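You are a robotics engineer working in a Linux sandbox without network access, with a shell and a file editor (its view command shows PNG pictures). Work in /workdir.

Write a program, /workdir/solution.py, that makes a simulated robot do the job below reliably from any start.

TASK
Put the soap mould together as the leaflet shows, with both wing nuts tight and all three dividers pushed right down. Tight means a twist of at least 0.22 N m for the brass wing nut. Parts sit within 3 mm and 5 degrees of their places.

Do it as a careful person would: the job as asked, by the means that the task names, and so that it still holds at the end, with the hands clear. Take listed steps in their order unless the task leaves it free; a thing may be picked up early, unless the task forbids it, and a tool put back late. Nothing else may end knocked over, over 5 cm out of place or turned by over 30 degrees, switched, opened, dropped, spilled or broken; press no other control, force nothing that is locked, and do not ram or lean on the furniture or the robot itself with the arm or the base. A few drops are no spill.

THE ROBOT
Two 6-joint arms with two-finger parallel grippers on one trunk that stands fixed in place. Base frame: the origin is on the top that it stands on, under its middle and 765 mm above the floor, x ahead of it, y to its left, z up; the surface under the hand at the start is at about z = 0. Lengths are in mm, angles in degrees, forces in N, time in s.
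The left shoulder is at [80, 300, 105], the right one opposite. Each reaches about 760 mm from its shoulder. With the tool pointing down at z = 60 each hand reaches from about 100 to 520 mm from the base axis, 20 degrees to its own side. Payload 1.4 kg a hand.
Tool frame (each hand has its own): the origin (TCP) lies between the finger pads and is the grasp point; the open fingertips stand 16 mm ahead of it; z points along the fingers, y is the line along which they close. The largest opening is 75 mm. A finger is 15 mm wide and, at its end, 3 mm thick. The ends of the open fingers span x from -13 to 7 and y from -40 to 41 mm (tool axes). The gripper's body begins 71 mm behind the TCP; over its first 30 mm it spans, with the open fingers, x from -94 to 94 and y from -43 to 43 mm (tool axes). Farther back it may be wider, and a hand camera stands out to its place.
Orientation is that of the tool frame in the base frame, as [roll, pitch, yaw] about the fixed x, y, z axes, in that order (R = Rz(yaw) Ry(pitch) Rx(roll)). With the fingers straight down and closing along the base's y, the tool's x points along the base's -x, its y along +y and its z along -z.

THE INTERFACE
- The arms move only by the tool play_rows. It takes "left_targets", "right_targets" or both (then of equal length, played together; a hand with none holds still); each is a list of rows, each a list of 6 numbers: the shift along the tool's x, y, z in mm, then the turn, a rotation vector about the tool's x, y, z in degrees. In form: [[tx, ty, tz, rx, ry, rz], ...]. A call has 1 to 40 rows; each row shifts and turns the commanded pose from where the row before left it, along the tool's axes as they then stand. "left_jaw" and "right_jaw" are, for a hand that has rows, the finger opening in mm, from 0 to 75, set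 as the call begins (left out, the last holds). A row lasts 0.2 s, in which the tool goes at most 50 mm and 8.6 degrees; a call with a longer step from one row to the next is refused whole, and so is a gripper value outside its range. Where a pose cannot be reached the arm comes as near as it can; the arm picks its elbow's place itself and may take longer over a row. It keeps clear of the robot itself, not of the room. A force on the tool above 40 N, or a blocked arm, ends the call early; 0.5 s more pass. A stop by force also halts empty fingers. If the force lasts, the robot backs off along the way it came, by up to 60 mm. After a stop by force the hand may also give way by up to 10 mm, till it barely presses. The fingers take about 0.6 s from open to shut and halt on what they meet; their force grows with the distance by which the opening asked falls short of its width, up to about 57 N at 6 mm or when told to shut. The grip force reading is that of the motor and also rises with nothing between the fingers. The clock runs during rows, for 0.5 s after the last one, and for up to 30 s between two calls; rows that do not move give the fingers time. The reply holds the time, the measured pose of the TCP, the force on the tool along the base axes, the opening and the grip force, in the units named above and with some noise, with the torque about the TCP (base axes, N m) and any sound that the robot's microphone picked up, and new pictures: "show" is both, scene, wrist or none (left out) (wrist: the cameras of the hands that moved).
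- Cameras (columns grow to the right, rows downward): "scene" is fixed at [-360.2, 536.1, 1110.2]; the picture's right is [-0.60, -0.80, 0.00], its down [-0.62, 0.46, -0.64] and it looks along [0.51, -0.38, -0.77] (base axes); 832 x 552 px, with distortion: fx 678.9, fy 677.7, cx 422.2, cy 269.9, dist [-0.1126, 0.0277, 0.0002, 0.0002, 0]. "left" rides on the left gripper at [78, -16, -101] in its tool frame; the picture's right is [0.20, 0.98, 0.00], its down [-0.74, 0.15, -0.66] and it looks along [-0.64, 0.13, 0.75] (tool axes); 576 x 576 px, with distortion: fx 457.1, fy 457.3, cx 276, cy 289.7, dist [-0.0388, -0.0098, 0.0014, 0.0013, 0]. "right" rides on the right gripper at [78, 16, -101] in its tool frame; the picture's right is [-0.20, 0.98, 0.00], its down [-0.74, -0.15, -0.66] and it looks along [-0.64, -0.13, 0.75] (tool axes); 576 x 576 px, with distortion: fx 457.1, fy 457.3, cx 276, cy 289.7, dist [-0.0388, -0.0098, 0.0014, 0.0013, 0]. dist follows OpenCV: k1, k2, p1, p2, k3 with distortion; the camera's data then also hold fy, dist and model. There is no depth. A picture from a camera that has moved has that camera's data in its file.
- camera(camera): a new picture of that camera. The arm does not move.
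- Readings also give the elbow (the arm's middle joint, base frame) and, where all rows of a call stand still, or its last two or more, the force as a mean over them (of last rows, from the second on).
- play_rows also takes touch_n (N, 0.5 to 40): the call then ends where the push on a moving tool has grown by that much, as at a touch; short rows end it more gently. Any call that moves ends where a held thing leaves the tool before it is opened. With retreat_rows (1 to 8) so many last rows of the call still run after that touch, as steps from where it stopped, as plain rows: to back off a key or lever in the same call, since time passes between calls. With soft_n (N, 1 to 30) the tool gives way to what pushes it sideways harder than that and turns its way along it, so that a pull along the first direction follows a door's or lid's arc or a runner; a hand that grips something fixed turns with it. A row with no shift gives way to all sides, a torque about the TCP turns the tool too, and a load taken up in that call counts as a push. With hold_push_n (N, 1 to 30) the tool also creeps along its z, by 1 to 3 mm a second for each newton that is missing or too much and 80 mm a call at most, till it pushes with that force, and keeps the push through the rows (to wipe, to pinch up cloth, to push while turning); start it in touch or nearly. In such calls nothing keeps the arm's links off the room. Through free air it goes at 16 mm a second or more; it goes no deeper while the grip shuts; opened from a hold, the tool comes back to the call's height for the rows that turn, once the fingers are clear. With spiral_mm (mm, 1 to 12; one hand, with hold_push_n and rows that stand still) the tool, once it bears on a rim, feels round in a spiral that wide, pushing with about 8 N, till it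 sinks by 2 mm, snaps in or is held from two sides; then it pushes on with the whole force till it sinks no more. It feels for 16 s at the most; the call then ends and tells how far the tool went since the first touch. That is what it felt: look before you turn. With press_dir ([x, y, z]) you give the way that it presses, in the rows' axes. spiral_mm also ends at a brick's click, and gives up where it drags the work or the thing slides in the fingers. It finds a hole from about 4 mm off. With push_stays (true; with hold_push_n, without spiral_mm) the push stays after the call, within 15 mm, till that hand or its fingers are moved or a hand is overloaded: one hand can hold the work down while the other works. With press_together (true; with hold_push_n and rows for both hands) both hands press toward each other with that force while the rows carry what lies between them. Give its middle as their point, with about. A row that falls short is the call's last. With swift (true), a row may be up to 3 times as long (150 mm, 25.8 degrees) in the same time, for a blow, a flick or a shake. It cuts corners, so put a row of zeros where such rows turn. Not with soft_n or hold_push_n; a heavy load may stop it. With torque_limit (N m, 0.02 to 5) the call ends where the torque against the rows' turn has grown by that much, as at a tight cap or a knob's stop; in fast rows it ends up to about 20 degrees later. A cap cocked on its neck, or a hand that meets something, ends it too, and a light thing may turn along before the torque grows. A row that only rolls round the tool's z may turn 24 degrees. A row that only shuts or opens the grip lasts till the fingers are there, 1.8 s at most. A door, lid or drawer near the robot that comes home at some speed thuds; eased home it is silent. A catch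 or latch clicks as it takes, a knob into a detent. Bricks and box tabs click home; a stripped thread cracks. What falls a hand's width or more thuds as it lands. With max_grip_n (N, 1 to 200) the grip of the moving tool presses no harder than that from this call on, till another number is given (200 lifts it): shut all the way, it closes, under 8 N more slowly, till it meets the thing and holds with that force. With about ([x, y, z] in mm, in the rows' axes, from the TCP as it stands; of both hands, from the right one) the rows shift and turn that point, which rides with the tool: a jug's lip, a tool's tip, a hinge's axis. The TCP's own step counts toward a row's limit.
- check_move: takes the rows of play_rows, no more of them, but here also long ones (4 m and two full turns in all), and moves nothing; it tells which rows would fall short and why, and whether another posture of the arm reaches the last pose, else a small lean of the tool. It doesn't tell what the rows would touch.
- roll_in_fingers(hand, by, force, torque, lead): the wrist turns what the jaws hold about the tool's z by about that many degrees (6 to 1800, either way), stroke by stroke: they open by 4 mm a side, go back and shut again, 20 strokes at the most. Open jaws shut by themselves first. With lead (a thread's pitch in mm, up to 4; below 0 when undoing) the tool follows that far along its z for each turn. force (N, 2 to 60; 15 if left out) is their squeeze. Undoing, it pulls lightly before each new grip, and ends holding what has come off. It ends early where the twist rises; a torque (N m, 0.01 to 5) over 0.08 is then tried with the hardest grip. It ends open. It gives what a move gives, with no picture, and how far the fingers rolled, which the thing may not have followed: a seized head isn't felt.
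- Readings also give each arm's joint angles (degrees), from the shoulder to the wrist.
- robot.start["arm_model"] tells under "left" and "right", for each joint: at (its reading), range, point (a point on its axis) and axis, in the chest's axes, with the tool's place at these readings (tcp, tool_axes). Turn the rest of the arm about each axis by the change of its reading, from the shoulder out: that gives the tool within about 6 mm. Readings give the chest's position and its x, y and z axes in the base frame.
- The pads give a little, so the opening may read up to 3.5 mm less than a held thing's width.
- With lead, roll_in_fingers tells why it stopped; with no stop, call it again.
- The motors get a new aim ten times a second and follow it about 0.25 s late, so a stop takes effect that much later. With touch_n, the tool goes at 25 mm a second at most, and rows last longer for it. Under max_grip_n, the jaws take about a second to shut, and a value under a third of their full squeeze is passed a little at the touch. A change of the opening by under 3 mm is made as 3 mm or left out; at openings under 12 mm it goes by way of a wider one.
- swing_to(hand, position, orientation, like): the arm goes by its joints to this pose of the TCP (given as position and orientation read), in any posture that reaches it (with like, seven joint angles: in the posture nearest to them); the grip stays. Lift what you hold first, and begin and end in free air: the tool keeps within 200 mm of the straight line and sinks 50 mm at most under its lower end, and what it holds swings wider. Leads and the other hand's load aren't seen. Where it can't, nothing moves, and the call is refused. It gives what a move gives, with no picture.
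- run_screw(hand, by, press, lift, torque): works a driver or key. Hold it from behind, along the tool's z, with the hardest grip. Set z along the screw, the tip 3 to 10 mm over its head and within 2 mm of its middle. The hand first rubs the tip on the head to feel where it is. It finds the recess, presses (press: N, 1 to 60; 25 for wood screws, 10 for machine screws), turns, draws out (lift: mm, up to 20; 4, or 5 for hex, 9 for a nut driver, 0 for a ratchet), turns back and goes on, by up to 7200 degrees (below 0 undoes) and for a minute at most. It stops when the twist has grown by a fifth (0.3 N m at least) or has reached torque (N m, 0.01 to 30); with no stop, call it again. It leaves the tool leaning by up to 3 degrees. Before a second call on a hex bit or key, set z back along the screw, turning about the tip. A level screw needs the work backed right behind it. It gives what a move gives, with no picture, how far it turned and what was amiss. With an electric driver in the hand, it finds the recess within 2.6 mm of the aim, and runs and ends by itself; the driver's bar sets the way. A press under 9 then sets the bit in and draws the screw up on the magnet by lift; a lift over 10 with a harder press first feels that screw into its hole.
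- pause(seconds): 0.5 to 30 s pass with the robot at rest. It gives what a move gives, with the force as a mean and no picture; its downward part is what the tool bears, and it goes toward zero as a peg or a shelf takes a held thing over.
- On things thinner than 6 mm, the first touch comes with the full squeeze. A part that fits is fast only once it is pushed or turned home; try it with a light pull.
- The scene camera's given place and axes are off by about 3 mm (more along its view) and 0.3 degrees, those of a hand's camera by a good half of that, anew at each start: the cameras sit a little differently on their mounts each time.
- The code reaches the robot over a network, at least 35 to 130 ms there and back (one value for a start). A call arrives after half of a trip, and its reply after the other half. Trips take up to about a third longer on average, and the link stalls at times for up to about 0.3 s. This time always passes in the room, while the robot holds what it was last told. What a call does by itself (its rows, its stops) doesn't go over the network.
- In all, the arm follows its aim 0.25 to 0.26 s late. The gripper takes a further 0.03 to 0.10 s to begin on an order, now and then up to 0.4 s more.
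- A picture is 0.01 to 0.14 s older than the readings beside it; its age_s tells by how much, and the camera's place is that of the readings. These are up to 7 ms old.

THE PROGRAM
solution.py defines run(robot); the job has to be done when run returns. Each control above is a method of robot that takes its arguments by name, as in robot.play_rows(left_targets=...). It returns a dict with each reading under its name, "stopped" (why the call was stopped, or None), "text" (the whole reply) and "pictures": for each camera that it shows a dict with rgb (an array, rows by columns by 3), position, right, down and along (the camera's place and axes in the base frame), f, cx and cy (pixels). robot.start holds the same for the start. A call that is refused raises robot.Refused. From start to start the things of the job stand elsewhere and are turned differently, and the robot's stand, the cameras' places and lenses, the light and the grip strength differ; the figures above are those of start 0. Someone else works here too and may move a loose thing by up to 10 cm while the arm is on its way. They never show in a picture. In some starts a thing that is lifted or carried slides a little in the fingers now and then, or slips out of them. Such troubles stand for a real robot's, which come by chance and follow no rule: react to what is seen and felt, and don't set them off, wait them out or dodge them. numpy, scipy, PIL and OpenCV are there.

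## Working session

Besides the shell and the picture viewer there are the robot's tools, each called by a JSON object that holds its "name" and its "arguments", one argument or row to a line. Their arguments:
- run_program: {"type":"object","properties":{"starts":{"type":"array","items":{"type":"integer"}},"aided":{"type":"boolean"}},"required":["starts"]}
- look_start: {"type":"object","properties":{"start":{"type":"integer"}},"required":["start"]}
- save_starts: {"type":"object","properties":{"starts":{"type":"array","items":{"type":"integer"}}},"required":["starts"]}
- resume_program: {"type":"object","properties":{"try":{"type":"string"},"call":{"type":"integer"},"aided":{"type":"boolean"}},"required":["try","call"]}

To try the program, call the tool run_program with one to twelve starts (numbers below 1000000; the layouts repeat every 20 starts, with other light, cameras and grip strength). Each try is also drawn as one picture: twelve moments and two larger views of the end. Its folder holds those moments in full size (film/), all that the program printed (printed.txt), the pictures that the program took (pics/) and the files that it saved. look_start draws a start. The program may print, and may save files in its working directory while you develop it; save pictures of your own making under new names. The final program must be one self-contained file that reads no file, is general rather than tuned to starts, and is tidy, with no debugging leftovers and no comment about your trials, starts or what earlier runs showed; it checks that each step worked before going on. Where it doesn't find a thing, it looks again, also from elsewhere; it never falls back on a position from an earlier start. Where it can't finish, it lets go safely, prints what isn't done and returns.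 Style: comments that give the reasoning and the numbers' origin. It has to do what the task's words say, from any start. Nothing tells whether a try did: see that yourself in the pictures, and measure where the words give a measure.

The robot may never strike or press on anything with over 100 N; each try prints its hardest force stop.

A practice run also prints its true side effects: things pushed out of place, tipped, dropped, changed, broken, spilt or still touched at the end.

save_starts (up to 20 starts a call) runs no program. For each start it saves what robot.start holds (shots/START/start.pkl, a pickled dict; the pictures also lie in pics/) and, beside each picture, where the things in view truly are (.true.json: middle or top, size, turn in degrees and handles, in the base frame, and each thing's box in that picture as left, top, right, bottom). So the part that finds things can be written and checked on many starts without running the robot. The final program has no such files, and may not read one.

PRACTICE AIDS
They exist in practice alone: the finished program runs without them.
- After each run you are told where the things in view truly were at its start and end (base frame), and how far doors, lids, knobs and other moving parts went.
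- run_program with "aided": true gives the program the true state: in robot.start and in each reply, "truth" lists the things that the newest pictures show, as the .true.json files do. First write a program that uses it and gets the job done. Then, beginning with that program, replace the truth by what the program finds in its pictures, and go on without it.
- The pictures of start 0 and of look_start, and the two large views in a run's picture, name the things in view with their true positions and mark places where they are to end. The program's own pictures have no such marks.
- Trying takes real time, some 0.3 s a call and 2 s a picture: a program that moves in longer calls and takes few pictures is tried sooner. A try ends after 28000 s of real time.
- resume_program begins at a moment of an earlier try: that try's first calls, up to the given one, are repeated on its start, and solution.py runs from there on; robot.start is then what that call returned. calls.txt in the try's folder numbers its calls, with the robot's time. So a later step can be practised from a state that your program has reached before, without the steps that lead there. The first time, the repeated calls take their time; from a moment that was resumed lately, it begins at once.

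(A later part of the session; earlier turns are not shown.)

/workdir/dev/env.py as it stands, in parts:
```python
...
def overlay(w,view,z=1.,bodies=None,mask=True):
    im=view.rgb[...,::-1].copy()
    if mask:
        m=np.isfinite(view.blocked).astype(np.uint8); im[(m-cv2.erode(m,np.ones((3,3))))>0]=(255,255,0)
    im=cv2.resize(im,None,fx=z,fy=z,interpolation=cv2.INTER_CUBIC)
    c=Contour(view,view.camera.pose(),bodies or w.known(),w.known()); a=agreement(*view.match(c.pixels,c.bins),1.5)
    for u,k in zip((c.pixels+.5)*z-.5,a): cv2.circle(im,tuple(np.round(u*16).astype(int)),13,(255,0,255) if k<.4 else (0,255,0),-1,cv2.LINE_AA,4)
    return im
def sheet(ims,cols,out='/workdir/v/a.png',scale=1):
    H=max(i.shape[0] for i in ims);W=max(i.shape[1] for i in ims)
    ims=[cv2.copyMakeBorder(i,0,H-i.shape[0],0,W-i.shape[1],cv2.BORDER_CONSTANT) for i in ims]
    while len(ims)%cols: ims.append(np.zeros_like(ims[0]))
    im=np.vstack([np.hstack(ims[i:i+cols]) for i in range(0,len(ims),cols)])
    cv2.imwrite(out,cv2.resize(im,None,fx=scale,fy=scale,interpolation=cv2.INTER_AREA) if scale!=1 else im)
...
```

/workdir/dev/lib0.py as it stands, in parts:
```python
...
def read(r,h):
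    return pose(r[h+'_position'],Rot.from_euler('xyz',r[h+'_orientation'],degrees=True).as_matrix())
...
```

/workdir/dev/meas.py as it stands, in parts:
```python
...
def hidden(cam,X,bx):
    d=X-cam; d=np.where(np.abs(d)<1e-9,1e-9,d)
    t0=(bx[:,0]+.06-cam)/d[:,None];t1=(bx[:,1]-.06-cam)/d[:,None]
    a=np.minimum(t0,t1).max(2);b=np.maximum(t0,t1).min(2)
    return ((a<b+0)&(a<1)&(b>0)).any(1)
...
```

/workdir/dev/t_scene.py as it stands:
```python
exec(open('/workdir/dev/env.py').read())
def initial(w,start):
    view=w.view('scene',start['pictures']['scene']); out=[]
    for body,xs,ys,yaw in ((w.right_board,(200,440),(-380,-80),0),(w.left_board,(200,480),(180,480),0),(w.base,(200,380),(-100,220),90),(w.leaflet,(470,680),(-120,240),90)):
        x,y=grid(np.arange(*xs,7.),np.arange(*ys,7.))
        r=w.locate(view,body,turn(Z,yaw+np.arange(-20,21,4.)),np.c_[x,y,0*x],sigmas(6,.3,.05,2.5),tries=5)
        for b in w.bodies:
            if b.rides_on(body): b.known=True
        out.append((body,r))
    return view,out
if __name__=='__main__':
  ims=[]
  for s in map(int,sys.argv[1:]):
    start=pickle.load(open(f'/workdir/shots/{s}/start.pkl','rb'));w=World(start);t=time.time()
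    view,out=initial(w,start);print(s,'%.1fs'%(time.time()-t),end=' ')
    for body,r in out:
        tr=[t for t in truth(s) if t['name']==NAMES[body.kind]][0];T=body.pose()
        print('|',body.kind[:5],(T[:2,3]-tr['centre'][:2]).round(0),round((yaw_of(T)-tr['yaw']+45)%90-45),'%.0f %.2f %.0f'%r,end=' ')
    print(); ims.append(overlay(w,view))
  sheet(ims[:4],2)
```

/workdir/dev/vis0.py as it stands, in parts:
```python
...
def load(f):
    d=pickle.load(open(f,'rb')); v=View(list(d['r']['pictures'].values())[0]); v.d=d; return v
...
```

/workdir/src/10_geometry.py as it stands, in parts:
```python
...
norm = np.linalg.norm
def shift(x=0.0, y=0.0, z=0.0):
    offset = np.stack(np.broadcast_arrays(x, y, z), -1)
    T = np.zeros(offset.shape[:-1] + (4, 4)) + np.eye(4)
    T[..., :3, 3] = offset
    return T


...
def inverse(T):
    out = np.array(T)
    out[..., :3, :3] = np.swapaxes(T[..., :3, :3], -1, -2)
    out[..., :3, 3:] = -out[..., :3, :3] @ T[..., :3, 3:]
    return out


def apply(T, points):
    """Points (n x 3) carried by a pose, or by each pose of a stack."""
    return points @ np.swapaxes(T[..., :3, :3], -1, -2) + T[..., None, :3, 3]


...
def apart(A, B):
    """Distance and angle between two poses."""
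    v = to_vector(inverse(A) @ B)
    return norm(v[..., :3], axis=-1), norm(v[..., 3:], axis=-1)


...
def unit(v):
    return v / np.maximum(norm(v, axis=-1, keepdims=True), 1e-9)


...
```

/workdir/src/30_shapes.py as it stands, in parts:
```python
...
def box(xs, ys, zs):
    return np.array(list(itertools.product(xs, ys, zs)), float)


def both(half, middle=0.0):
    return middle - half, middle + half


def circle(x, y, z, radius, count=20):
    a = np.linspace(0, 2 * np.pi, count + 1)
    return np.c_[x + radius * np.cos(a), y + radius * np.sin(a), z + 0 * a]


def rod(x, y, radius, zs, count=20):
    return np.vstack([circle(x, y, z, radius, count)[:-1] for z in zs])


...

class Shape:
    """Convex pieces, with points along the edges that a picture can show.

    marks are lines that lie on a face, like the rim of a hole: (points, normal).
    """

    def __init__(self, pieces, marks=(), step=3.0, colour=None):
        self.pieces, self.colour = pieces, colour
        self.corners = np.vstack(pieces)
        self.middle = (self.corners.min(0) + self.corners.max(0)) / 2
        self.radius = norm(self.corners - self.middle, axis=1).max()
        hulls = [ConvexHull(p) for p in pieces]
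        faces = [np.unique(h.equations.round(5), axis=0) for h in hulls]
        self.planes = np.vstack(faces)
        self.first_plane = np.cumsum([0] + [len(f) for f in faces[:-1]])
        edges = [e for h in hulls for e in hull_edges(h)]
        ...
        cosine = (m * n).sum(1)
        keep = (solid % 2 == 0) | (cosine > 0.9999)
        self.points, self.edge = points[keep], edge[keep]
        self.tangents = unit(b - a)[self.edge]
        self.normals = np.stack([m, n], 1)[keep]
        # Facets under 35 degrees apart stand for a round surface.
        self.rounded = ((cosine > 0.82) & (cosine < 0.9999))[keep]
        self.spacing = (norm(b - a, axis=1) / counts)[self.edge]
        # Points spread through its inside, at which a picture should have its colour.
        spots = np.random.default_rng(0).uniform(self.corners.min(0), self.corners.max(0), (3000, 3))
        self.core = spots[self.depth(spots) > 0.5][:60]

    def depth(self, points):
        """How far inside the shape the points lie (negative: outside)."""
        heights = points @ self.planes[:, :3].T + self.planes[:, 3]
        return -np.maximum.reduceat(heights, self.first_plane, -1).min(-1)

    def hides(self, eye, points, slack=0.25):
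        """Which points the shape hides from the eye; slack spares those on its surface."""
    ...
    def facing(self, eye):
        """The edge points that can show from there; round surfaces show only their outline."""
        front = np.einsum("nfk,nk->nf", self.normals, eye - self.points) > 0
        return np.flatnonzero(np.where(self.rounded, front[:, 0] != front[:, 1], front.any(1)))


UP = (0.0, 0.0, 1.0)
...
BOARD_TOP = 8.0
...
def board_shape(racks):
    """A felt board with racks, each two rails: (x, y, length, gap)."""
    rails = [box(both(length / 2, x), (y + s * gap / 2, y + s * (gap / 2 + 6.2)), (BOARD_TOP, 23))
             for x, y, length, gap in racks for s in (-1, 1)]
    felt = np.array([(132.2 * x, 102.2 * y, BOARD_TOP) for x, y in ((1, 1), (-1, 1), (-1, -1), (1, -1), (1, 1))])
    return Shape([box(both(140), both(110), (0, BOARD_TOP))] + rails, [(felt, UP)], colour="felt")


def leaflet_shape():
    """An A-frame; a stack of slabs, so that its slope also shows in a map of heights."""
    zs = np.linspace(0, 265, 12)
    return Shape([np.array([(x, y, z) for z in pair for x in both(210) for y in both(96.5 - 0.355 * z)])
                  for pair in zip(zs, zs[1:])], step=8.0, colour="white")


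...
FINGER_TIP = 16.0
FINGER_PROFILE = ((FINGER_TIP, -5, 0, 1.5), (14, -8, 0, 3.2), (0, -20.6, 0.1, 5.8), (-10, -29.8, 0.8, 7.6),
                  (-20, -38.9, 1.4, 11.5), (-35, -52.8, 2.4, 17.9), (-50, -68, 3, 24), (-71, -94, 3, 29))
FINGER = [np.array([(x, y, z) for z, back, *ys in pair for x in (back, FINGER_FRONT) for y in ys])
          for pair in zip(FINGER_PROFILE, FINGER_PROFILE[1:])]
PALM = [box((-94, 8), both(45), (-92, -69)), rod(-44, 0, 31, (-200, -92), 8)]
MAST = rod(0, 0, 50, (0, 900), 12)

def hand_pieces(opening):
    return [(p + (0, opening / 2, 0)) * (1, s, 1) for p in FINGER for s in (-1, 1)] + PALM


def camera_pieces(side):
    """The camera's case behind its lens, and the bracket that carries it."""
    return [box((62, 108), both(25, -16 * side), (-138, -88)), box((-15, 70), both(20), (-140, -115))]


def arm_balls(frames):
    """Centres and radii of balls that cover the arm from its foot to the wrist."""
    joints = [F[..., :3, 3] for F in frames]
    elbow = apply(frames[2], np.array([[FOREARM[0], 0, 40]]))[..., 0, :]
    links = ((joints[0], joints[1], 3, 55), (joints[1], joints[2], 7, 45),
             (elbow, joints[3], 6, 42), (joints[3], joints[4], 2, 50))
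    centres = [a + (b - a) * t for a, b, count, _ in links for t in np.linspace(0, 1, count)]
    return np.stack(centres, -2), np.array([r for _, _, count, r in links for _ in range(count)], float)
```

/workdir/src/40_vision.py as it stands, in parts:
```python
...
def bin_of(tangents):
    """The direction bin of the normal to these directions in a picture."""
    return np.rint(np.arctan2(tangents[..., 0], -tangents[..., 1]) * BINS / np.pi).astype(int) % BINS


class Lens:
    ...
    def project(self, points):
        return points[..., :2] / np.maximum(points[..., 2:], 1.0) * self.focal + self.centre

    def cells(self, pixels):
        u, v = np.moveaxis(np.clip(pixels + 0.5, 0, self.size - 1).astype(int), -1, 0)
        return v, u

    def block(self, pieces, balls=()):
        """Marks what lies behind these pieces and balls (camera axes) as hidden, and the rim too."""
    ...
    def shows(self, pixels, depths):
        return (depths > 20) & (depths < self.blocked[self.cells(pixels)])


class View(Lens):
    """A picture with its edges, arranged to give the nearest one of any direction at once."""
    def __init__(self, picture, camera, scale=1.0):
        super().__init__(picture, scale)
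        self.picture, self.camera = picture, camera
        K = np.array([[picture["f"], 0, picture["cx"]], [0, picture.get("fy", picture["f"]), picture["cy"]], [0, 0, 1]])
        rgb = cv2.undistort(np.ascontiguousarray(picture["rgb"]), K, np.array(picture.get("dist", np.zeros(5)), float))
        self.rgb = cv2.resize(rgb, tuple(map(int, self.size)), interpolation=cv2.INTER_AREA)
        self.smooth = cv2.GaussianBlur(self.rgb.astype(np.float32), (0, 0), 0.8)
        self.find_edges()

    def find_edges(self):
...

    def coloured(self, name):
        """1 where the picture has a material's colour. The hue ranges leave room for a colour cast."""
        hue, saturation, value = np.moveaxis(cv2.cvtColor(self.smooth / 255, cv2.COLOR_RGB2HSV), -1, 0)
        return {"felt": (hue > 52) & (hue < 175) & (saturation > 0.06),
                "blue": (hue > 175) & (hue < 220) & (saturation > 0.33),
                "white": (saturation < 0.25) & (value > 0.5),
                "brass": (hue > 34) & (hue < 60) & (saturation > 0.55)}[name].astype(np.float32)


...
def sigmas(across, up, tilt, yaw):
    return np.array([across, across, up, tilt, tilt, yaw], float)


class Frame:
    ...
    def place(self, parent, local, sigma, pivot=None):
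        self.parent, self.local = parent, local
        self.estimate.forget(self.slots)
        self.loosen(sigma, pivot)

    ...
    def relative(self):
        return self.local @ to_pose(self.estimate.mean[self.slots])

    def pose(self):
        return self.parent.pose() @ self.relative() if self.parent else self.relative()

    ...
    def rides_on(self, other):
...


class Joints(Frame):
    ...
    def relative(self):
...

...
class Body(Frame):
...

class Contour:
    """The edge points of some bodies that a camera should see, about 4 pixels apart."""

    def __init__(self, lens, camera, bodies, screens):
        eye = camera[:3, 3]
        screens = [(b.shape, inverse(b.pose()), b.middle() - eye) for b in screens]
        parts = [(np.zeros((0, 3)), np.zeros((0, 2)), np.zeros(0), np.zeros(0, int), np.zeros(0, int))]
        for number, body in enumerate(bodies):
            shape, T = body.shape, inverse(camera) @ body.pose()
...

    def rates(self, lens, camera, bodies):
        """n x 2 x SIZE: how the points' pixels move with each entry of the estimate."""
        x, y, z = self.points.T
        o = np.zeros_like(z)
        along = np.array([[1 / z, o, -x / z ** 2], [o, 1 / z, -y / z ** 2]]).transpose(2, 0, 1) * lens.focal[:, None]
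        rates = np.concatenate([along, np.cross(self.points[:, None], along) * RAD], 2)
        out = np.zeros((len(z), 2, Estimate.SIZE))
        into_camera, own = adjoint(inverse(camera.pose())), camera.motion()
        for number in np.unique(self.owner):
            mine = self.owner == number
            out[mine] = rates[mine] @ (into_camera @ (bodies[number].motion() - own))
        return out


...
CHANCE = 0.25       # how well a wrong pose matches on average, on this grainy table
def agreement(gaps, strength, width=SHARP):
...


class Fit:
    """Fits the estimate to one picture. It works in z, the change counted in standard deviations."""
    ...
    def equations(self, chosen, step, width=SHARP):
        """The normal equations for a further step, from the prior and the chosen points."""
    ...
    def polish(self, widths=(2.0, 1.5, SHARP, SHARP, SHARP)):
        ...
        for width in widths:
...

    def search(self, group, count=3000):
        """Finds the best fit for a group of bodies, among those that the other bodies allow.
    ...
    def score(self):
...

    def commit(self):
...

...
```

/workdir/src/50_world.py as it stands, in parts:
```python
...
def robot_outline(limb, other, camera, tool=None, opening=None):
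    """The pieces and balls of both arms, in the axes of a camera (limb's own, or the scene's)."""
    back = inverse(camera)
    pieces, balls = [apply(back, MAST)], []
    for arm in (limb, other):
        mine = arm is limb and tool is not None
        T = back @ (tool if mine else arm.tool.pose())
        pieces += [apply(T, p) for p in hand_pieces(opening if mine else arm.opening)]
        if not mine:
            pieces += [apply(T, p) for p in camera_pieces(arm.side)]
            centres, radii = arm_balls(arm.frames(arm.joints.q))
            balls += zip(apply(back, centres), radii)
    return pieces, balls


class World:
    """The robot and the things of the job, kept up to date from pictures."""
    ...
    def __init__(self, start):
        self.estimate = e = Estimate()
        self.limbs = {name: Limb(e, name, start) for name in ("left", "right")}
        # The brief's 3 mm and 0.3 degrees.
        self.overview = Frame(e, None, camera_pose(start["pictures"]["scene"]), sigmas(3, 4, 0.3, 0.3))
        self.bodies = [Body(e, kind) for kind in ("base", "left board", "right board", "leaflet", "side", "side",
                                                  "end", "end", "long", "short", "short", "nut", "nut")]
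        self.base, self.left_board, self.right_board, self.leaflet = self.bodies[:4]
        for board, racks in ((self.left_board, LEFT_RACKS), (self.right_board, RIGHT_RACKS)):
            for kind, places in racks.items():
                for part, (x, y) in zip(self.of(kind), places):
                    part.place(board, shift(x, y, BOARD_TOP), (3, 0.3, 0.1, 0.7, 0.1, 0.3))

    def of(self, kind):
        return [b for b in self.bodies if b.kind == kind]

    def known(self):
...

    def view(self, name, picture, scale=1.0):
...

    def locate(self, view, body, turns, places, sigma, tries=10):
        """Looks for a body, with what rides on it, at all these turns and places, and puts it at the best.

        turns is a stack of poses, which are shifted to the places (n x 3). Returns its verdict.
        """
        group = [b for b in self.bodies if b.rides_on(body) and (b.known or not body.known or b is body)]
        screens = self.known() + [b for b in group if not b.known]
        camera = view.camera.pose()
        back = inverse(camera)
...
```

```bash
cd /workdir && python3 - <<'EOF'
p='/workdir/src/30_shapes.py';s=open(p).read()
s=s.replace('''        # Points spread through its inside, at which a picture should have its colour.
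        spots = np.random.default_rng(0).uniform(self.corners.min(0), self.corners.max(0), (3000, 3))
        self.core = spots[self.depth(spots) > 0.5][:60]
''','''        self.skin = self.scatter(hulls, 400 if self.radius > 150 else 160)
        self.colours = np.full(len(self.skin), COLOURS.index(colour))

    def scatter(self, hulls, count):
        """Points strewn evenly over the surface, at which a picture should have the shape's colour."""
        random = np.random.default_rng(0)
        triangles = np.concatenate([h.points[h.simplices] for h in hulls])
        normals = np.concatenate([h.equations[:, :3] for h in hulls])
        areas = norm(np.cross(triangles[:, 1] - triangles[:, 0], triangles[:, 2] - triangles[:, 0]), axis=1)
        i = random.choice(len(areas), 4 * count, p=areas / areas.sum())
        points = np.einsum("nj,njk->nk", random.dirichlet((1, 1, 1), len(i)), triangles[i])
        return points[self.depth(points + 0.1 * normals[i]) < 0][:count]
''')
s=s.replace('step=3.0, colour=None):\n        self.pieces, self.colour = pieces, colour','step=3.0, colour="wood"):\n        self.pieces = pieces')
s=s.replace('class Shape:','COLOURS = ("wood", "felt", "blue", "white", "brass")\n\n\nclass Shape:')
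s=s.replace('''    return Shape([box(both(140), both(110), (0, BOARD_TOP))] + rails, [(felt, UP)], colour="felt")
''','''    shape = Shape([box(both(140), both(110), (0, BOARD_TOP))] + rails, [(felt, UP)])
    shape.colours[(np.abs(shape.skin) < felt[0] + 0.01).all(1)] = COLOURS.index("felt")
    return shape
''')
s=s.replace('''"""An A-frame; a stack of slabs, so that its slope also shows in a map of heights."""''','''"""A panel that leans back; it is cut into strips so that a map of heights shows the slope."""''')
s=s.replace('both(96.5 - 0.355 * z)','both(2, 94 - 0.575 * z)')
s=s.replace('MAST = rod(0, 0, 50, (0, 900), 12)','''MAST = [rod(0, 0, 45, (0, 100), 12), np.vstack([circle(0, 0, 75, 26), circle(-162, 0, 545, 26)]),
        box((-190, -65), both(55), (540, 715))]''')
s=s.replace('box((62, 108), both(25, -16 * side), (-138, -88)), box((-15, 70), both(20), (-140, -115))','box((65, 105), both(22, -16 * side), (-132, -88)), box((-15, 70), both(18), (-135, -112))')
s=s.replace('''(joints[0], joints[1], 3, 55), (joints[1], joints[2], 7, 45),
             (elbow, joints[3], 6, 42), (joints[3], joints[4], 2, 50))''','''(joints[0], joints[1], 3, 48), (joints[1], joints[2], 8, 42),
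             (elbow, joints[3], 7, 38), (joints[3], joints[4], 2, 45))''')
open(p,'w').write(s)

p='/workdir/src/40_vision.py';s=open(p).read()
a=s.index('    def coloured');b=s.index('# -----',a)
s=s[:a]+'''    def colour_match(self, points, colours):
        """0.5 where a point (camera axes) has its material's colour, -0.5 where not, 0 where hidden."""
        if self.colours is None:
            # The ranges of hue leave room for a camera's colour cast.
            hue, saturation, value = np.moveaxis(cv2.cvtColor(self.smooth / 255, cv2.COLOR_RGB2HSV), -1, 0)
            self.colours = np.array([(hue > 15) & (hue < 50) & (saturation > 0.2),
                                     (hue > 52) & (hue < 175) & (saturation > 0.06),
                                     (hue > 175) & (hue < 220) & (saturation > 0.33),
                                     (saturation < 0.25) & (value > 0.5),
                                     (hue > 34) & (hue < 60) & (saturation > 0.55)], np.float32) - 0.5
        pixels = self.project(points)
        return self.shows(pixels, points[..., 2]) * self.colours[(colours,) + self.cells(pixels)]


'''+s[b:]
s=s.replace("        self.find_edges()\n","        self.colours = None\n        self.find_edges()\n")
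a=s.index('class Contour:');b=s.index('    def rates(')
s=s[:a]+'''class Screen:
    """Bodies as things that hide others from a camera."""

    def __init__(self, camera, bodies):
        poses = [inverse(camera) @ b.pose() for b in bodies]
        self.items = [(b.shape, inverse(T), apply(T, b.shape.middle[None])[0]) for b, T in zip(bodies, poses)]

    def visible(self, points):
        """The numbers of those points (camera axes) that no body hides."""
        keep, rays = np.arange(len(points)), unit(points)
        for shape, back, middle in self.items:
            near = np.flatnonzero(middle @ middle - (rays[keep] @ middle) ** 2 < shape.radius ** 2)
            if len(near):
                keep = np.delete(keep, near[shape.hides(back[:3, 3], apply(back, points[keep[near]]))])
        return keep


def skin_in_sight(camera, bodies, screens):
    """The bodies' surface points that no screen hides (camera axes), and their colours."""
    points = np.vstack([apply(inverse(camera) @ b.pose(), b.shape.skin) for b in bodies])
    keep = Screen(camera, screens).visible(points)
    return points[keep], np.concatenate([b.shape.colours for b in bodies])[keep]


class Contour:
    """The edge points of some bodies that a camera should see, about 4 pixels apart."""

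    def __init__(self, lens, camera, bodies, screens, anywhere=False):
        parts = [(np.zeros((0, 3)), np.zeros((0, 2)), np.zeros(0, int), np.zeros(0, int))]
        for number, body in enumerate(bodies):
            shape, T = body.shape, inverse(camera) @ body.pose()
            i = shape.facing(inverse(T)[:3, 3])
            points = apply(T, shape.points[i])
            pixels = lens.project(points)
            tangents = lens.project(apply(T, shape.points[i] + shape.tangents[i])) - pixels
            stride = np.rint(4 / np.maximum(norm(tangents, axis=1) * shape.spacing[i], 0.1)).clip(1)
            keep = (anywhere | lens.shows(pixels, points[:, 2])) & (i % stride == 0)
            parts.append((points[keep], unit(tangents[keep]), shape.edge[i[keep]], np.full(keep.sum(), number)))
        parts = [np.concatenate(p) for p in zip(*parts)]
        keep = Screen(camera, screens).visible(parts[0])
        self.points, tangents, edges, self.owner = (p[keep] for p in parts)
        self.pixels, self.depths = lens.project(self.points), self.points[:, 2]
        self.normals, self.bins = tangents[:, ::-1] * (-1, 1), bin_of(tangents)
        # Points on one edge share their errors, so a long edge counts less than its length.
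        _, edges, counts = np.unique(edges * len(bodies) + self.owner, return_inverse=True, return_counts=True)
        self.weights = (counts[edges] + 4.0) ** -0.5

'''+s[b:]
open(p,'w').write(s)

p='/workdir/src/50_world.py';s=open(p).read()
s=s.replace('[apply(back, MAST)], []','[apply(back, p) for p in MAST], []')
a=s.index('    def locate(')
s=s[:a]+'''    def locate(self, view, body, turns, places, sigma, tries=8):
        """Looks for a body, with what rides on it, at all these turns and places, and puts it at the best.

        turns is a stack of poses, which are shifted to the places (n x 3). Returns the
        weight of edges in view, the share that matches, and the match of the colours.
        """
        group = [b for b in self.bodies if b.rides_on(body) and (b.known or not body.known or b is body)]
        screens = self.known() + [b for b in group if not b.known]
        camera, middle = view.camera.pose(), places.mean(0)
        moves = ((places - middle) @ camera[:3, :3]).astype(np.float32)[:, None]
        # First a rough score for every guess: the outline and the colours, moved about as they are.
        scores = []
        for T in turns:
            body.place(None, shift(*middle) @ T, np.zeros(6))
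            c = Contour(view, camera, group, group, anywhere=True)
            i = np.arange(len(c.points))[::len(c.points) // 110 + 1]
            points = c.points[i].astype(np.float32) + moves
            pixels = view.project(points)
            found = view.shows(pixels, points[..., 2]) * (agreement(*view.match(pixels, c.bins[i]), 2.0) - CHANCE)
            skin, colours = (a[::len(a) // 110 + 1] for a in skin_in_sight(camera, group, group))
            scores.append(found @ c.weights[i] / max(c.weights[i].sum(), 1e-9)
                          + 0.7 * view.colour_match(skin.astype(np.float32) + moves, colours).mean(1))
        order = np.argsort(-np.ravel(scores))[:3000]
        poses = shift(*places[order % len(places)].T) @ turns[order // len(places)]
        # Then a full fit from each of the best distinct guesses.
        results = []
        while len(poses) and len(results) < tries:
            body.place(None, poses[0], sigma)
            own = np.zeros_like(self.estimate.spread)
            own[body.slots, body.slots] = self.estimate.spread[body.slots, body.slots]
            fit = Fit(self.estimate, view, group, screens, own)
            fit.search(group, 300)
            fit.polish()
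            shown, share = np.transpose(list(fit.verdict().values()))
            match = view.colour_match(*skin_in_sight(camera, group, screens))
            colour = match.sum() / max(np.count_nonzero(match), 1)
            results.append((fit.score() + 0.7 * shown.sum() * colour, body.pose(),
                            (shown.sum(), shown @ share / max(shown.sum(), 1e-9), colour)))
            corners = body.shape.corners[::5]
            poses = poses[norm(apply(poses, corners) - apply(poses[0], corners), axis=-1).max(1) > 2 * sigma[0]]
        _, T, verdict = max(results, key=lambda r: r[0])
        body.place(None, T, sigma)
        return verdict

'''
open(p,'w').write(s)
EOF
sed -i "s/'%.0f %.2f %.0f'%r/'%.0f %.2f %.2f'%r/" dev/t_scene.py
export OPENBLAS_NUM_THREADS=1; (python3 dev/t_scene.py 0 2 3 4 5 6 7 9 10 12 > /tmp/o1 &  python3 dev/t_scene.py 1 8 11 17 13 14 15 16 18 19 > /tmp/o2; wait); cat /tmp/o1 /tmp/o2
```

```text
0 4.1s | right [ 3. -2.] 0 185 0.54 0.28 | left  [ 2. -1.] 0 105 0.63 0.41 | base [ 3. -1.] 0 75 0.73 0.49 | leafl [ 2. -4.] 0 35 0.84 0.42 
2 2.4s | right [ 8. -2.] 1 148 0.58 0.31 | left  [7. 1.] 1 121 0.63 0.41 | base [10. -0.] 0 43 0.63 0.49 | leafl [ 8. -1.] 0 31 0.79 0.40 
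3 3.0s | right [-10.  -7.] 0 146 0.43 0.28 | left  [-9. -5.] 0 131 0.63 0.44 | base [-9. -6.] 0 43 0.58 0.40 | leafl [-11.  -6.] 0 24 0.81 0.47 
4 3.5s | right [-5. -6.] -1 191 0.59 0.37 | left  [-2. -4.] -1 118 0.68 0.40 | base [-3. -4.] -1 90 0.72 0.49 | leafl [-8. -5.] -1 43 0.77 0.40 
5 3.4s | right [-2.  5.] 0 180 0.62 0.36 | left  [-3.  3.] 0 124 0.66 0.43 | base [-1.  4.] 0 51 0.73 0.46 | leafl [-9.  8.] 0 37 0.84 0.45 
6 3.7s | right [3. 0.] 0 129 0.62 0.37 | left  [ 3. -1.] 0 147 0.67 0.39 | base [4. 0.] -1 97 0.72 0.49 | leafl [-1. -1.] 0 56 0.81 0.40 
7 2.9s | right [-1.  5.] 0 76 0.61 0.13 | left  [-2.  7.] 0 109 0.63 0.42 | base [1. 6.] 0 64 0.62 0.49 | leafl [-0. 10.] 0 26 0.62 0.46 
9 3.3s | right [-7.  4.] 1 135 0.62 0.43 | left  [-9.  4.] 0 134 0.64 0.42 | base [-7.  4.] 0 96 0.68 0.48 | leafl [-13.   4.] 0 57 0.80 0.44 
10 2.4s | right [-5. -2.] 0 211 0.67 0.37 | left  [-4.  0.] 0 131 0.71 0.44 | base [-3. -1.] -1 97 0.72 0.49 | leafl [-7. -2.] 0 42 0.80 0.42 
12 1.9s | right [-6. 13.] -1 81 0.52 0.22 | left  [-5. 17.] 0 81 0.64 0.37 | base [-1. 14.] 1 41 0.57 0.45 | leafl [-9. 14.] 0 21 0.51 0.46 
1 3.1s | right [ 14. -12.] 0 117 0.55 0.26 | left  [12. -6.] 1 120 0.57 0.34 | base [17. -9.] 0 35 0.58 0.49 | leafl [ 16. -11.] -1 24 0.82 0.43 
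8 3.1s | right [-6. -0.] 0 112 0.50 0.03 | left  [-7. -5.] -1 124 0.57 0.35 | base [-3. -3.] 1 45 0.60 0.49 | leafl [-10.  -3.] -1 25 0.59 0.46 
11 3.0s | right [-3. -0.] 0 186 0.60 0.31 | left  [-3. -3.] 0 81 0.65 0.37 | base [-117.  130.] -2 60 0.16 0.42 | leafl [31. 86.] -9 14 0.46 0.47 
17 2.9s | right [ 17. -24.] -1 110 0.54 0.23 | left  [ 17. -16.] 1 103 0.62 0.41 | base [ 18. -40.] 5 30 0.54 0.48 | leafl [ 19. -25.] -1 24 0.80 0.48 
13 3.7s | right [4. 7.] 0 117 0.61 0.37 | left  [1. 7.] 0 121 0.68 0.45 | base [2. 7.] 0 94 0.70 0.48 | leafl [-2.  9.] 0 56 0.74 0.40 
14 3.0s | right [-9. -8.] 0 63 0.62 -0.15 | left  [-12. -12.] 1 95 0.63 0.33 | base [ -6. -11.] 0 65 0.52 0.49 | leafl [-14. -12.] -1 23 0.58 0.46 
15 2.9s | right [ 1. -0.] 0 119 0.57 0.31 | left  [-0.  0.] 0 159 0.67 0.44 | base [ 0. -0.] 0 95 0.68 0.48 | leafl [-3.  1.] 0 66 0.79 0.40 
16 2.6s | right [-6. -0.] 0 170 0.58 0.32 | left  [-6. -1.] -1 182 0.63 0.40 | base [-5. -1.] 0 52 0.66 0.49 | leafl [-14.   2.] 0 43 0.81 0.33 
18 2.6s | right [ 2. -1.] 0 135 0.67 0.44 | left  [ 3. -0.] 0 144 0.69 0.46 | base [ 3. -0.] 0 96 0.72 0.49 | leafl [-1. -1.] 0 65 0.74 0.41 
19 2.7s | right [ 6. 11.] -1 72 0.55 0.17 | left  [ 8. 17.] 0 79 0.67 0.36 | base [11. 13.] 0 51 0.56 0.49 | leafl [ 8. 18.] -1 21 0.53 0.47 
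```

```bash
cd /workdir && cat > dev/t3.py <<'EOF'
exec(open('/workdir/dev/t_scene.py').read().split("if __name__")[0])
for s in map(int,sys.argv[1:]):
    start=pickle.load(open(f'/workdir/shots/{s}/start.pkl','rb'));w=World(start)
    view,out=initial(w,start)
    for name in('scene','left','right'):
        if name!='scene':
            view=w.view(name,start['pictures'][name]); v=w.see(view)
        P,C=skin_in_sight(view.camera.pose(),w.known(),w.known());px=view.project(P);ok=view.shows(px,P[:,2])
        hsv=cv2.cvtColor(view.smooth/255,cv2.COLOR_RGB2HSV)[view.cells(px[ok])];C=C[ok]
        print(s if name=='scene' else '',name[0],*['%s %3.0f %.2f %.2f'%(COLOURS[k][0],*np.median(hsv[C==k],0)) for k in (0,1,2) if (C==k).sum()>6],end=' |')
    print()
EOF
export OPENBLAS_NUM_THREADS=1; (python3 dev/t3.py 0 2 3 4 5 6 7 9 10 12 > /tmp/o1 &  python3 dev/t3.py 1 8 11 17 13 14 15 16 18 19 > /tmp/o2; wait); cat /tmp/o1 /tmp/o2
```

```text
0 s w  27 0.53 0.70 f  50 0.23 0.36 b 203 0.53 0.44 | l w  28 0.54 0.71 f  62 0.18 0.38 | r w  32 0.49 0.74 f  54 0.22 0.39 b 207 0.47 0.61 |
2 s w  28 0.51 0.63 f  62 0.17 0.34 b 205 0.53 0.49 | l w  27 0.57 0.71 f  73 0.12 0.40 | r w  31 0.42 0.81 f  51 0.20 0.44 b 212 0.17 0.68 |
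3 s w  27 0.49 0.71 f  57 0.13 0.42 b 206 0.50 0.52 | l w  26 0.56 0.76 f  54 0.14 0.44 | r w  29 0.50 0.70 f  50 0.22 0.43 b 204 0.44 0.63 |
4 s w  29 0.50 0.64 f  70 0.18 0.32 b 204 0.51 0.45 | l w  28 0.59 0.68 f  65 0.17 0.36 | r w  30 0.53 0.62 f  59 0.21 0.35 b 208 0.41 0.53 |
5 s w  29 0.48 0.70 f  68 0.16 0.37 b 205 0.56 0.50 | l w  31 0.46 0.91 f  75 0.15 0.53 | r w  35 0.41 0.69 f 110 0.11 0.38 b 208 0.61 0.63 |
6 s w  27 0.51 0.74 f  55 0.20 0.38 | l w  28 0.54 0.50 f  84 0.14 0.32 | r w  27 0.62 0.55 f  52 0.24 0.44 b 107 0.11 0.49 |
7 s w  26 0.45 0.72 f  59 0.17 0.38 b 195 0.33 0.47 | l w  26 0.62 0.75 f  54 0.17 0.40 | r w  30 0.47 0.58 f  60 0.18 0.34 b 214 0.15 0.52 |
9 s w  26 0.46 0.67 f  74 0.11 0.36 | l w  25 0.64 0.73 f  61 0.14 0.40 | r f  47 0.21 0.41 b 207 0.15 0.44 |
10 s w  27 0.48 0.73 f  72 0.14 0.35 b 208 0.42 0.58 | l w  27 0.59 0.75 f  64 0.17 0.43 | r w  28 0.45 0.70 f  50 0.21 0.47 b 205 0.19 0.63 |
12 s w  28 0.45 0.71 f  51 0.23 0.40 b 194 0.35 0.47 | l w  27 0.58 0.62 f  72 0.15 0.35 | r w  31 0.44 0.69 f  66 0.17 0.37 b 216 0.19 0.62 |
1 s w  27 0.50 0.55 f  54 0.20 0.31 b 206 0.46 0.44 | l w  26 0.61 0.69 f  54 0.20 0.38 | r w  30 0.44 0.74 f  51 0.23 0.41 b 213 0.25 0.65 |
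8 s w  24 0.49 0.76 f  44 0.22 0.42 b 197 0.31 0.47 | l w  26 0.61 0.65 f  53 0.16 0.34 | r w  30 0.44 0.74 f  53 0.19 0.39 b 213 0.32 0.64 |
11 s w  26 0.55 0.74 f  53 0.24 0.36 b 193 0.38 0.43 | l w  27 0.62 0.67 f  54 0.19 0.38 | r w  28 0.59 0.49 f  53 0.23 0.34 b 206 0.30 0.54 |
17 s w  26 0.50 0.64 f  37 0.28 0.38 b 208 0.40 0.48 | l w  28 0.51 0.57 f  86 0.11 0.34 | r w  29 0.47 0.66 f  50 0.20 0.36 b 210 0.41 0.56 |
13 s w  26 0.44 0.62 f  94 0.11 0.35 | l w  28 0.55 0.41 f 117 0.11 0.36 | r f  81 0.15 0.45 b 202 0.41 0.53 |
14 s w  26 0.47 0.75 f  46 0.25 0.41 b 196 0.27 0.45 | l w  27 0.58 0.67 f  58 0.17 0.38 | r w  28 0.61 0.52 f  62 0.20 0.45 b 195 0.09 0.53 |
15 s w  26 0.48 0.64 f  69 0.13 0.34 | l w  26 0.57 0.66 f  92 0.08 0.35 | r w  27 0.59 0.54 f  78 0.13 0.43 b 203 0.11 0.51 |
16 s w  25 0.50 0.63 f  56 0.14 0.34 b 206 0.55 0.55 | l w  26 0.61 0.54 f  81 0.10 0.31 | r w  27 0.53 0.63 f  70 0.15 0.46 b 211 0.09 0.58 |
18 s w  28 0.46 0.58 f  84 0.14 0.32 | l w  26 0.61 0.66 f  61 0.15 0.39 | r w  28 0.58 0.44 f  61 0.20 0.34 b 203 0.27 0.49 |
19 s w  27 0.43 0.72 f  44 0.24 0.39 b 197 0.34 0.44 | l w  27 0.61 0.70 f  67 0.14 0.38 | r w  28 0.46 0.64 f  53 0.19 0.43 b 205 0.28 0.57 |
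```

```bash
cd /workdir && python3 - <<'EOF'
p='/workdir/src/40_vision.py';s=open(p).read()
a=s.index('    def colour_match');b=s.index('        pixels = self.project(points)',a)
s=s[:a]+'''    def colour_match(self, points, colours):
        """Up to 0.5 where a point (camera axes) has its material's colour, -0.5 where not, 0 where hidden."""
        if self.colours is None:
            # Ratios don't depend on shade; their ranges leave room for a camera's colour cast.
            r, g, b = np.moveaxis(np.log(self.smooth + 4), -1, 0)
            red, yellow = r - g, g - b
            found = np.array([(red > 0.1) & (yellow > 0.15),
                              (red < 0.15) & (red > -0.3) & (yellow > 0.02) & (yellow < 0.4) & (g < np.log(165)),
                              (red < -0.12) & (yellow < 0.02),
                              (np.abs(red) < 0.16) & (np.abs(yellow) < 0.16) & (g > np.log(120)),
                              (yellow > 0.45) & (yellow > 2.2 * red + 0.1)])
            # The table is wood too, so that colour proves little.
            self.colours = np.where(found, np.float32([0.1, 0.5, 0.5, 0.5, 0.5])[:, None, None], np.float32(-0.5))
'''+s[b:]
open(p,'w').write(s)
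EOF
cat > dev/t4.py <<'EOF'
exec(open('/workdir/dev/t_scene.py').read().split("if __name__")[0])
ims=[]
for s in (2,15,9):
    start=pickle.load(open(f'/workdir/shots/{s}/start.pkl','rb'));w=World(start)
    view,out=initial(w,start); w.see(view)
    for name in('left','right'):
        t=time.time();view=w.view(name,start['pictures'][name]); t1=time.time();v=w.see(view); ims.append(overlay(w,view))
        print(s,name,'%.2f %.2f'%(t1-t,time.time()-t1),{b.kind:'%.0f %.2f'%x for b,x in v.items() if x[0]>1})
sheet(ims,3,scale=.9)
ims=[]
for f in ['003_start2/22_nut','003_start2/23_nut','003_start11/21_nut','003_start11/24_nut','004_start22/31_nut','002_start0/nut1']:
    pic=list(pickle.load(open(f'/workdir/runs/{f}.pkl','rb'))['r']['pictures'].values())[0]
    v=View(pic,None);v.colour_match(np.ones((1,3)),np.array([0]));im=v.rgb[...,::-1].copy();im[v.colours[4]>0]=(255,0,255);im[v.colours[1]>0]//=3;ims.append(im[:420])
sheet(ims,3,'/workdir/v/b.png',.8)
EOF
export OPENBLAS_NUM_THREADS=1; python3 dev/t4.py
```

```text
2 left 0.18 0.70 {'base': '9 0.59', 'left board': '69 0.74', 'side': '29 0.60', 'long': '30 0.76'}
2 right 0.15 0.64 {'right board': '54 0.82', 'end': '57 0.79', 'short': '35 0.82'}
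15 left 0.16 0.70 {'base': '10 0.57', 'left board': '81 0.75', 'side': '9 0.88', 'long': '38 0.79'}
15 right 0.15 0.64 {'right board': '45 0.83', 'end': '24 0.79', 'short': '17 0.84'}
9 left 0.15 0.63 {'left board': '33 0.82', 'side': '7 0.74', 'long': '15 0.93'}
9 right 0.16 0.35 {'right board': '25 0.86', 'end': '7 0.83', 'short': '11 0.77'}
```

View /workdir/v/a.png

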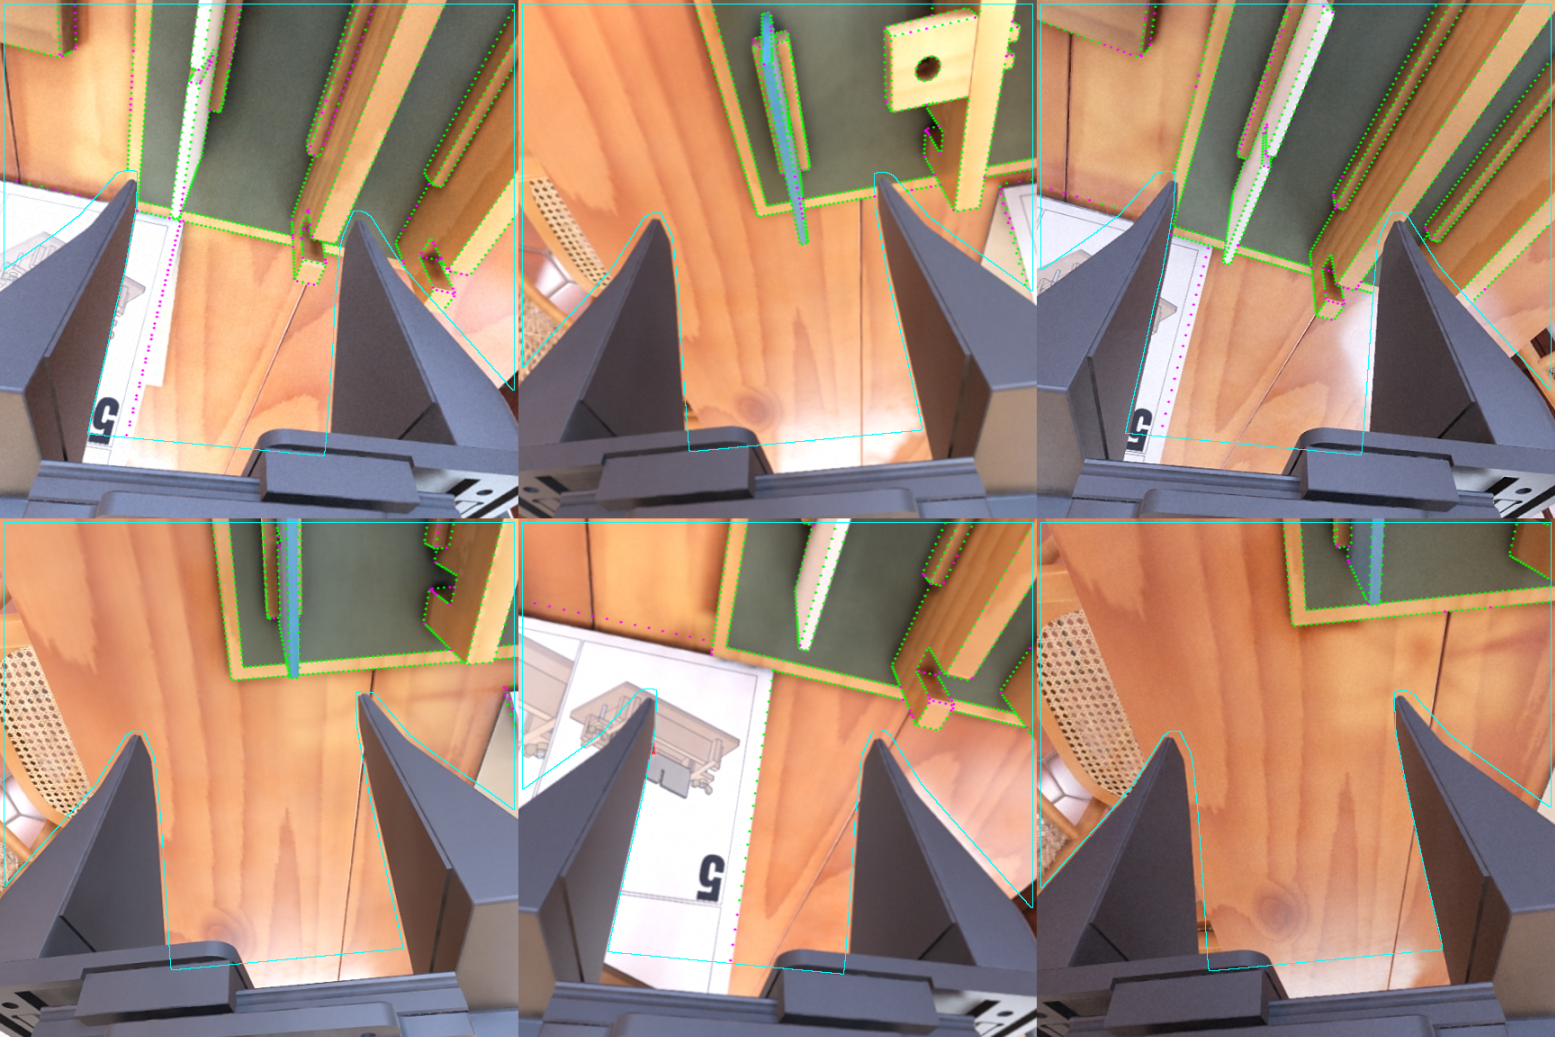

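View /workdir/v/b.png

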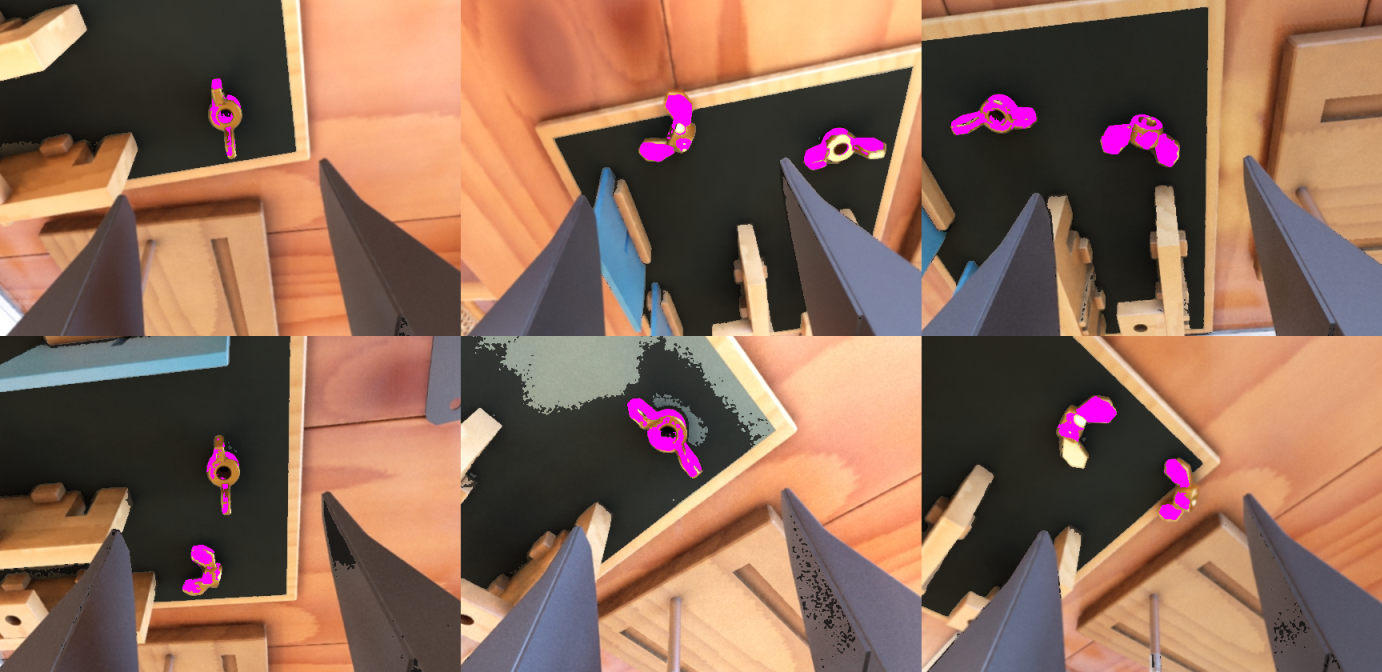

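```bash
cd /workdir && python3 - <<'EOF'
p='/workdir/src/40_vision.py';s=open(p).read()
s=s.replace('(yellow > 0.02) & (yellow < 0.4)','(yellow > -0.02) & (yellow < 0.4)').replace('(yellow > 2.2 * red + 0.1)','(yellow > 2 * red + 0.1)')
open(p,'w').write(s)
p='/workdir/src/30_shapes.py';s=open(p).read()
s=s.replace('(14, -8, 0, 3.2), (0, -20.6, 0.1, 5.8), (-10, -29.8, 0.8, 7.6),\n                  (-20, -38.9, 1.4, 11.5), (-35, -52.8, 2.4, 17.9), (-50, -68, 3, 24), (-71, -94, 3, 29))','(14, -8, 0, 3.2), (0, -20.6, 0.1, 5.8), (-10, -29.8, 0.8, 7.6),\n                  (-20, -38.9, 1.4, 11.5), (-35, -52.8, 2.4, 17.9), (-50, -68, 3, 24), (-71, -94, 3, 29))')
s=s.replace('box((-94, 8), both(45), (-92, -69))','box((-94, 8), both(45), (-92, -66))')
open(p,'w').write(s)
p='/workdir/src/50_world.py';s=open(p).read()
s=s.replace('''    def of(self, kind):''','''        self.find_mounts(start)

    def find_mounts(self, start):
        """The hand cameras sit a little differently each time; the fingers' outlines tell how."""
        fingers = Body(self.estimate, "nut")
        for name, limb in self.limbs.items():
            fingers.shape = Shape(hand_pieces(limb.opening)[:10], step=1.5)
            fingers.place(limb.tool, shift(), sigmas(0.2, 0.2, 0.05, 0.05))
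            view = View(start["pictures"][name], limb.camera)
            view.block([])
            fit = Fit(self.estimate, view, [fingers], [fingers])
            fit.search([fingers])
            fit.polish()
            fit.commit()
            DBG.append((view,fit.contour,fit.verdict()[fingers]))

    def of(self, kind):''').replace("0.1, 0.3))\n\n        self.find_mounts","0.1, 0.3))\n        self.find_mounts")
open(p,'w').write(s)
EOF
cat > dev/t5.py <<'EOF'
exec(open('/workdir/dev/env.py').read())
DBG=[];M=[]
for s in range(20):
    start=pickle.load(open(f'/workdir/shots/{s}/start.pkl','rb'));w=World(start)
    for l,d in zip(w.limbs.values(),DBG[-2:]): M.append(np.r_[l.camera.relative()[:3,3]*[1,l.side,1],d[2],np.sqrt(np.diag(w.estimate.spread)[l.camera.slots][:3])])
M=np.array(M);print(M[:6]);print(M.mean(0),M.std(0),M.min(0),sep='\n')
ims=[]
for view,c,_ in DBG[:2]+DBG[18:19]:
    z=1.5;im=cv2.resize(view.rgb[...,::-1],None,fx=z,fy=z,interpolation=cv2.INTER_CUBIC);a=agreement(*view.match(c.pixels,c.bins),1.5)
    for u,k in zip((c.pixels+.5)*z-.5,a): cv2.circle(im,tuple(np.round(u*16).astype(int)),16,(255,0,255) if k<.4 else (0,255,0),-1,cv2.LINE_AA,4)
    ims.append(im[250:650])
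sheet(ims,2)
EOF
export OPENBLAS_NUM_THREADS=1; python3 dev/t5.py
```

```text
[[  76.67  -16.5  -101.49  107.91    0.6     0.46    0.45    0.32]
 [  77.49  -15.7  -100.03  107.91    0.6     0.46    0.45    0.32]
 [  79.2   -16.38 -100.56  107.82    0.59    0.46    0.46    0.34]
 [  77.47  -17.15 -100.2   107.91    0.6     0.46    0.46    0.33]
 [  79.09  -16.37 -101.39  107.82    0.59    0.47    0.46    0.33]
 [  78.86  -16.45 -101.8   107.91    0.59    0.47    0.46    0.33]]
[  77.2   -16.2  -100.08  107.83    0.59    0.46    0.45    0.32]
[1.37 0.69 1.66 0.3  0.02 0.01 0.01 0.01]
[  74.04  -17.8  -104.43  106.32    0.54    0.45    0.43    0.28]
```

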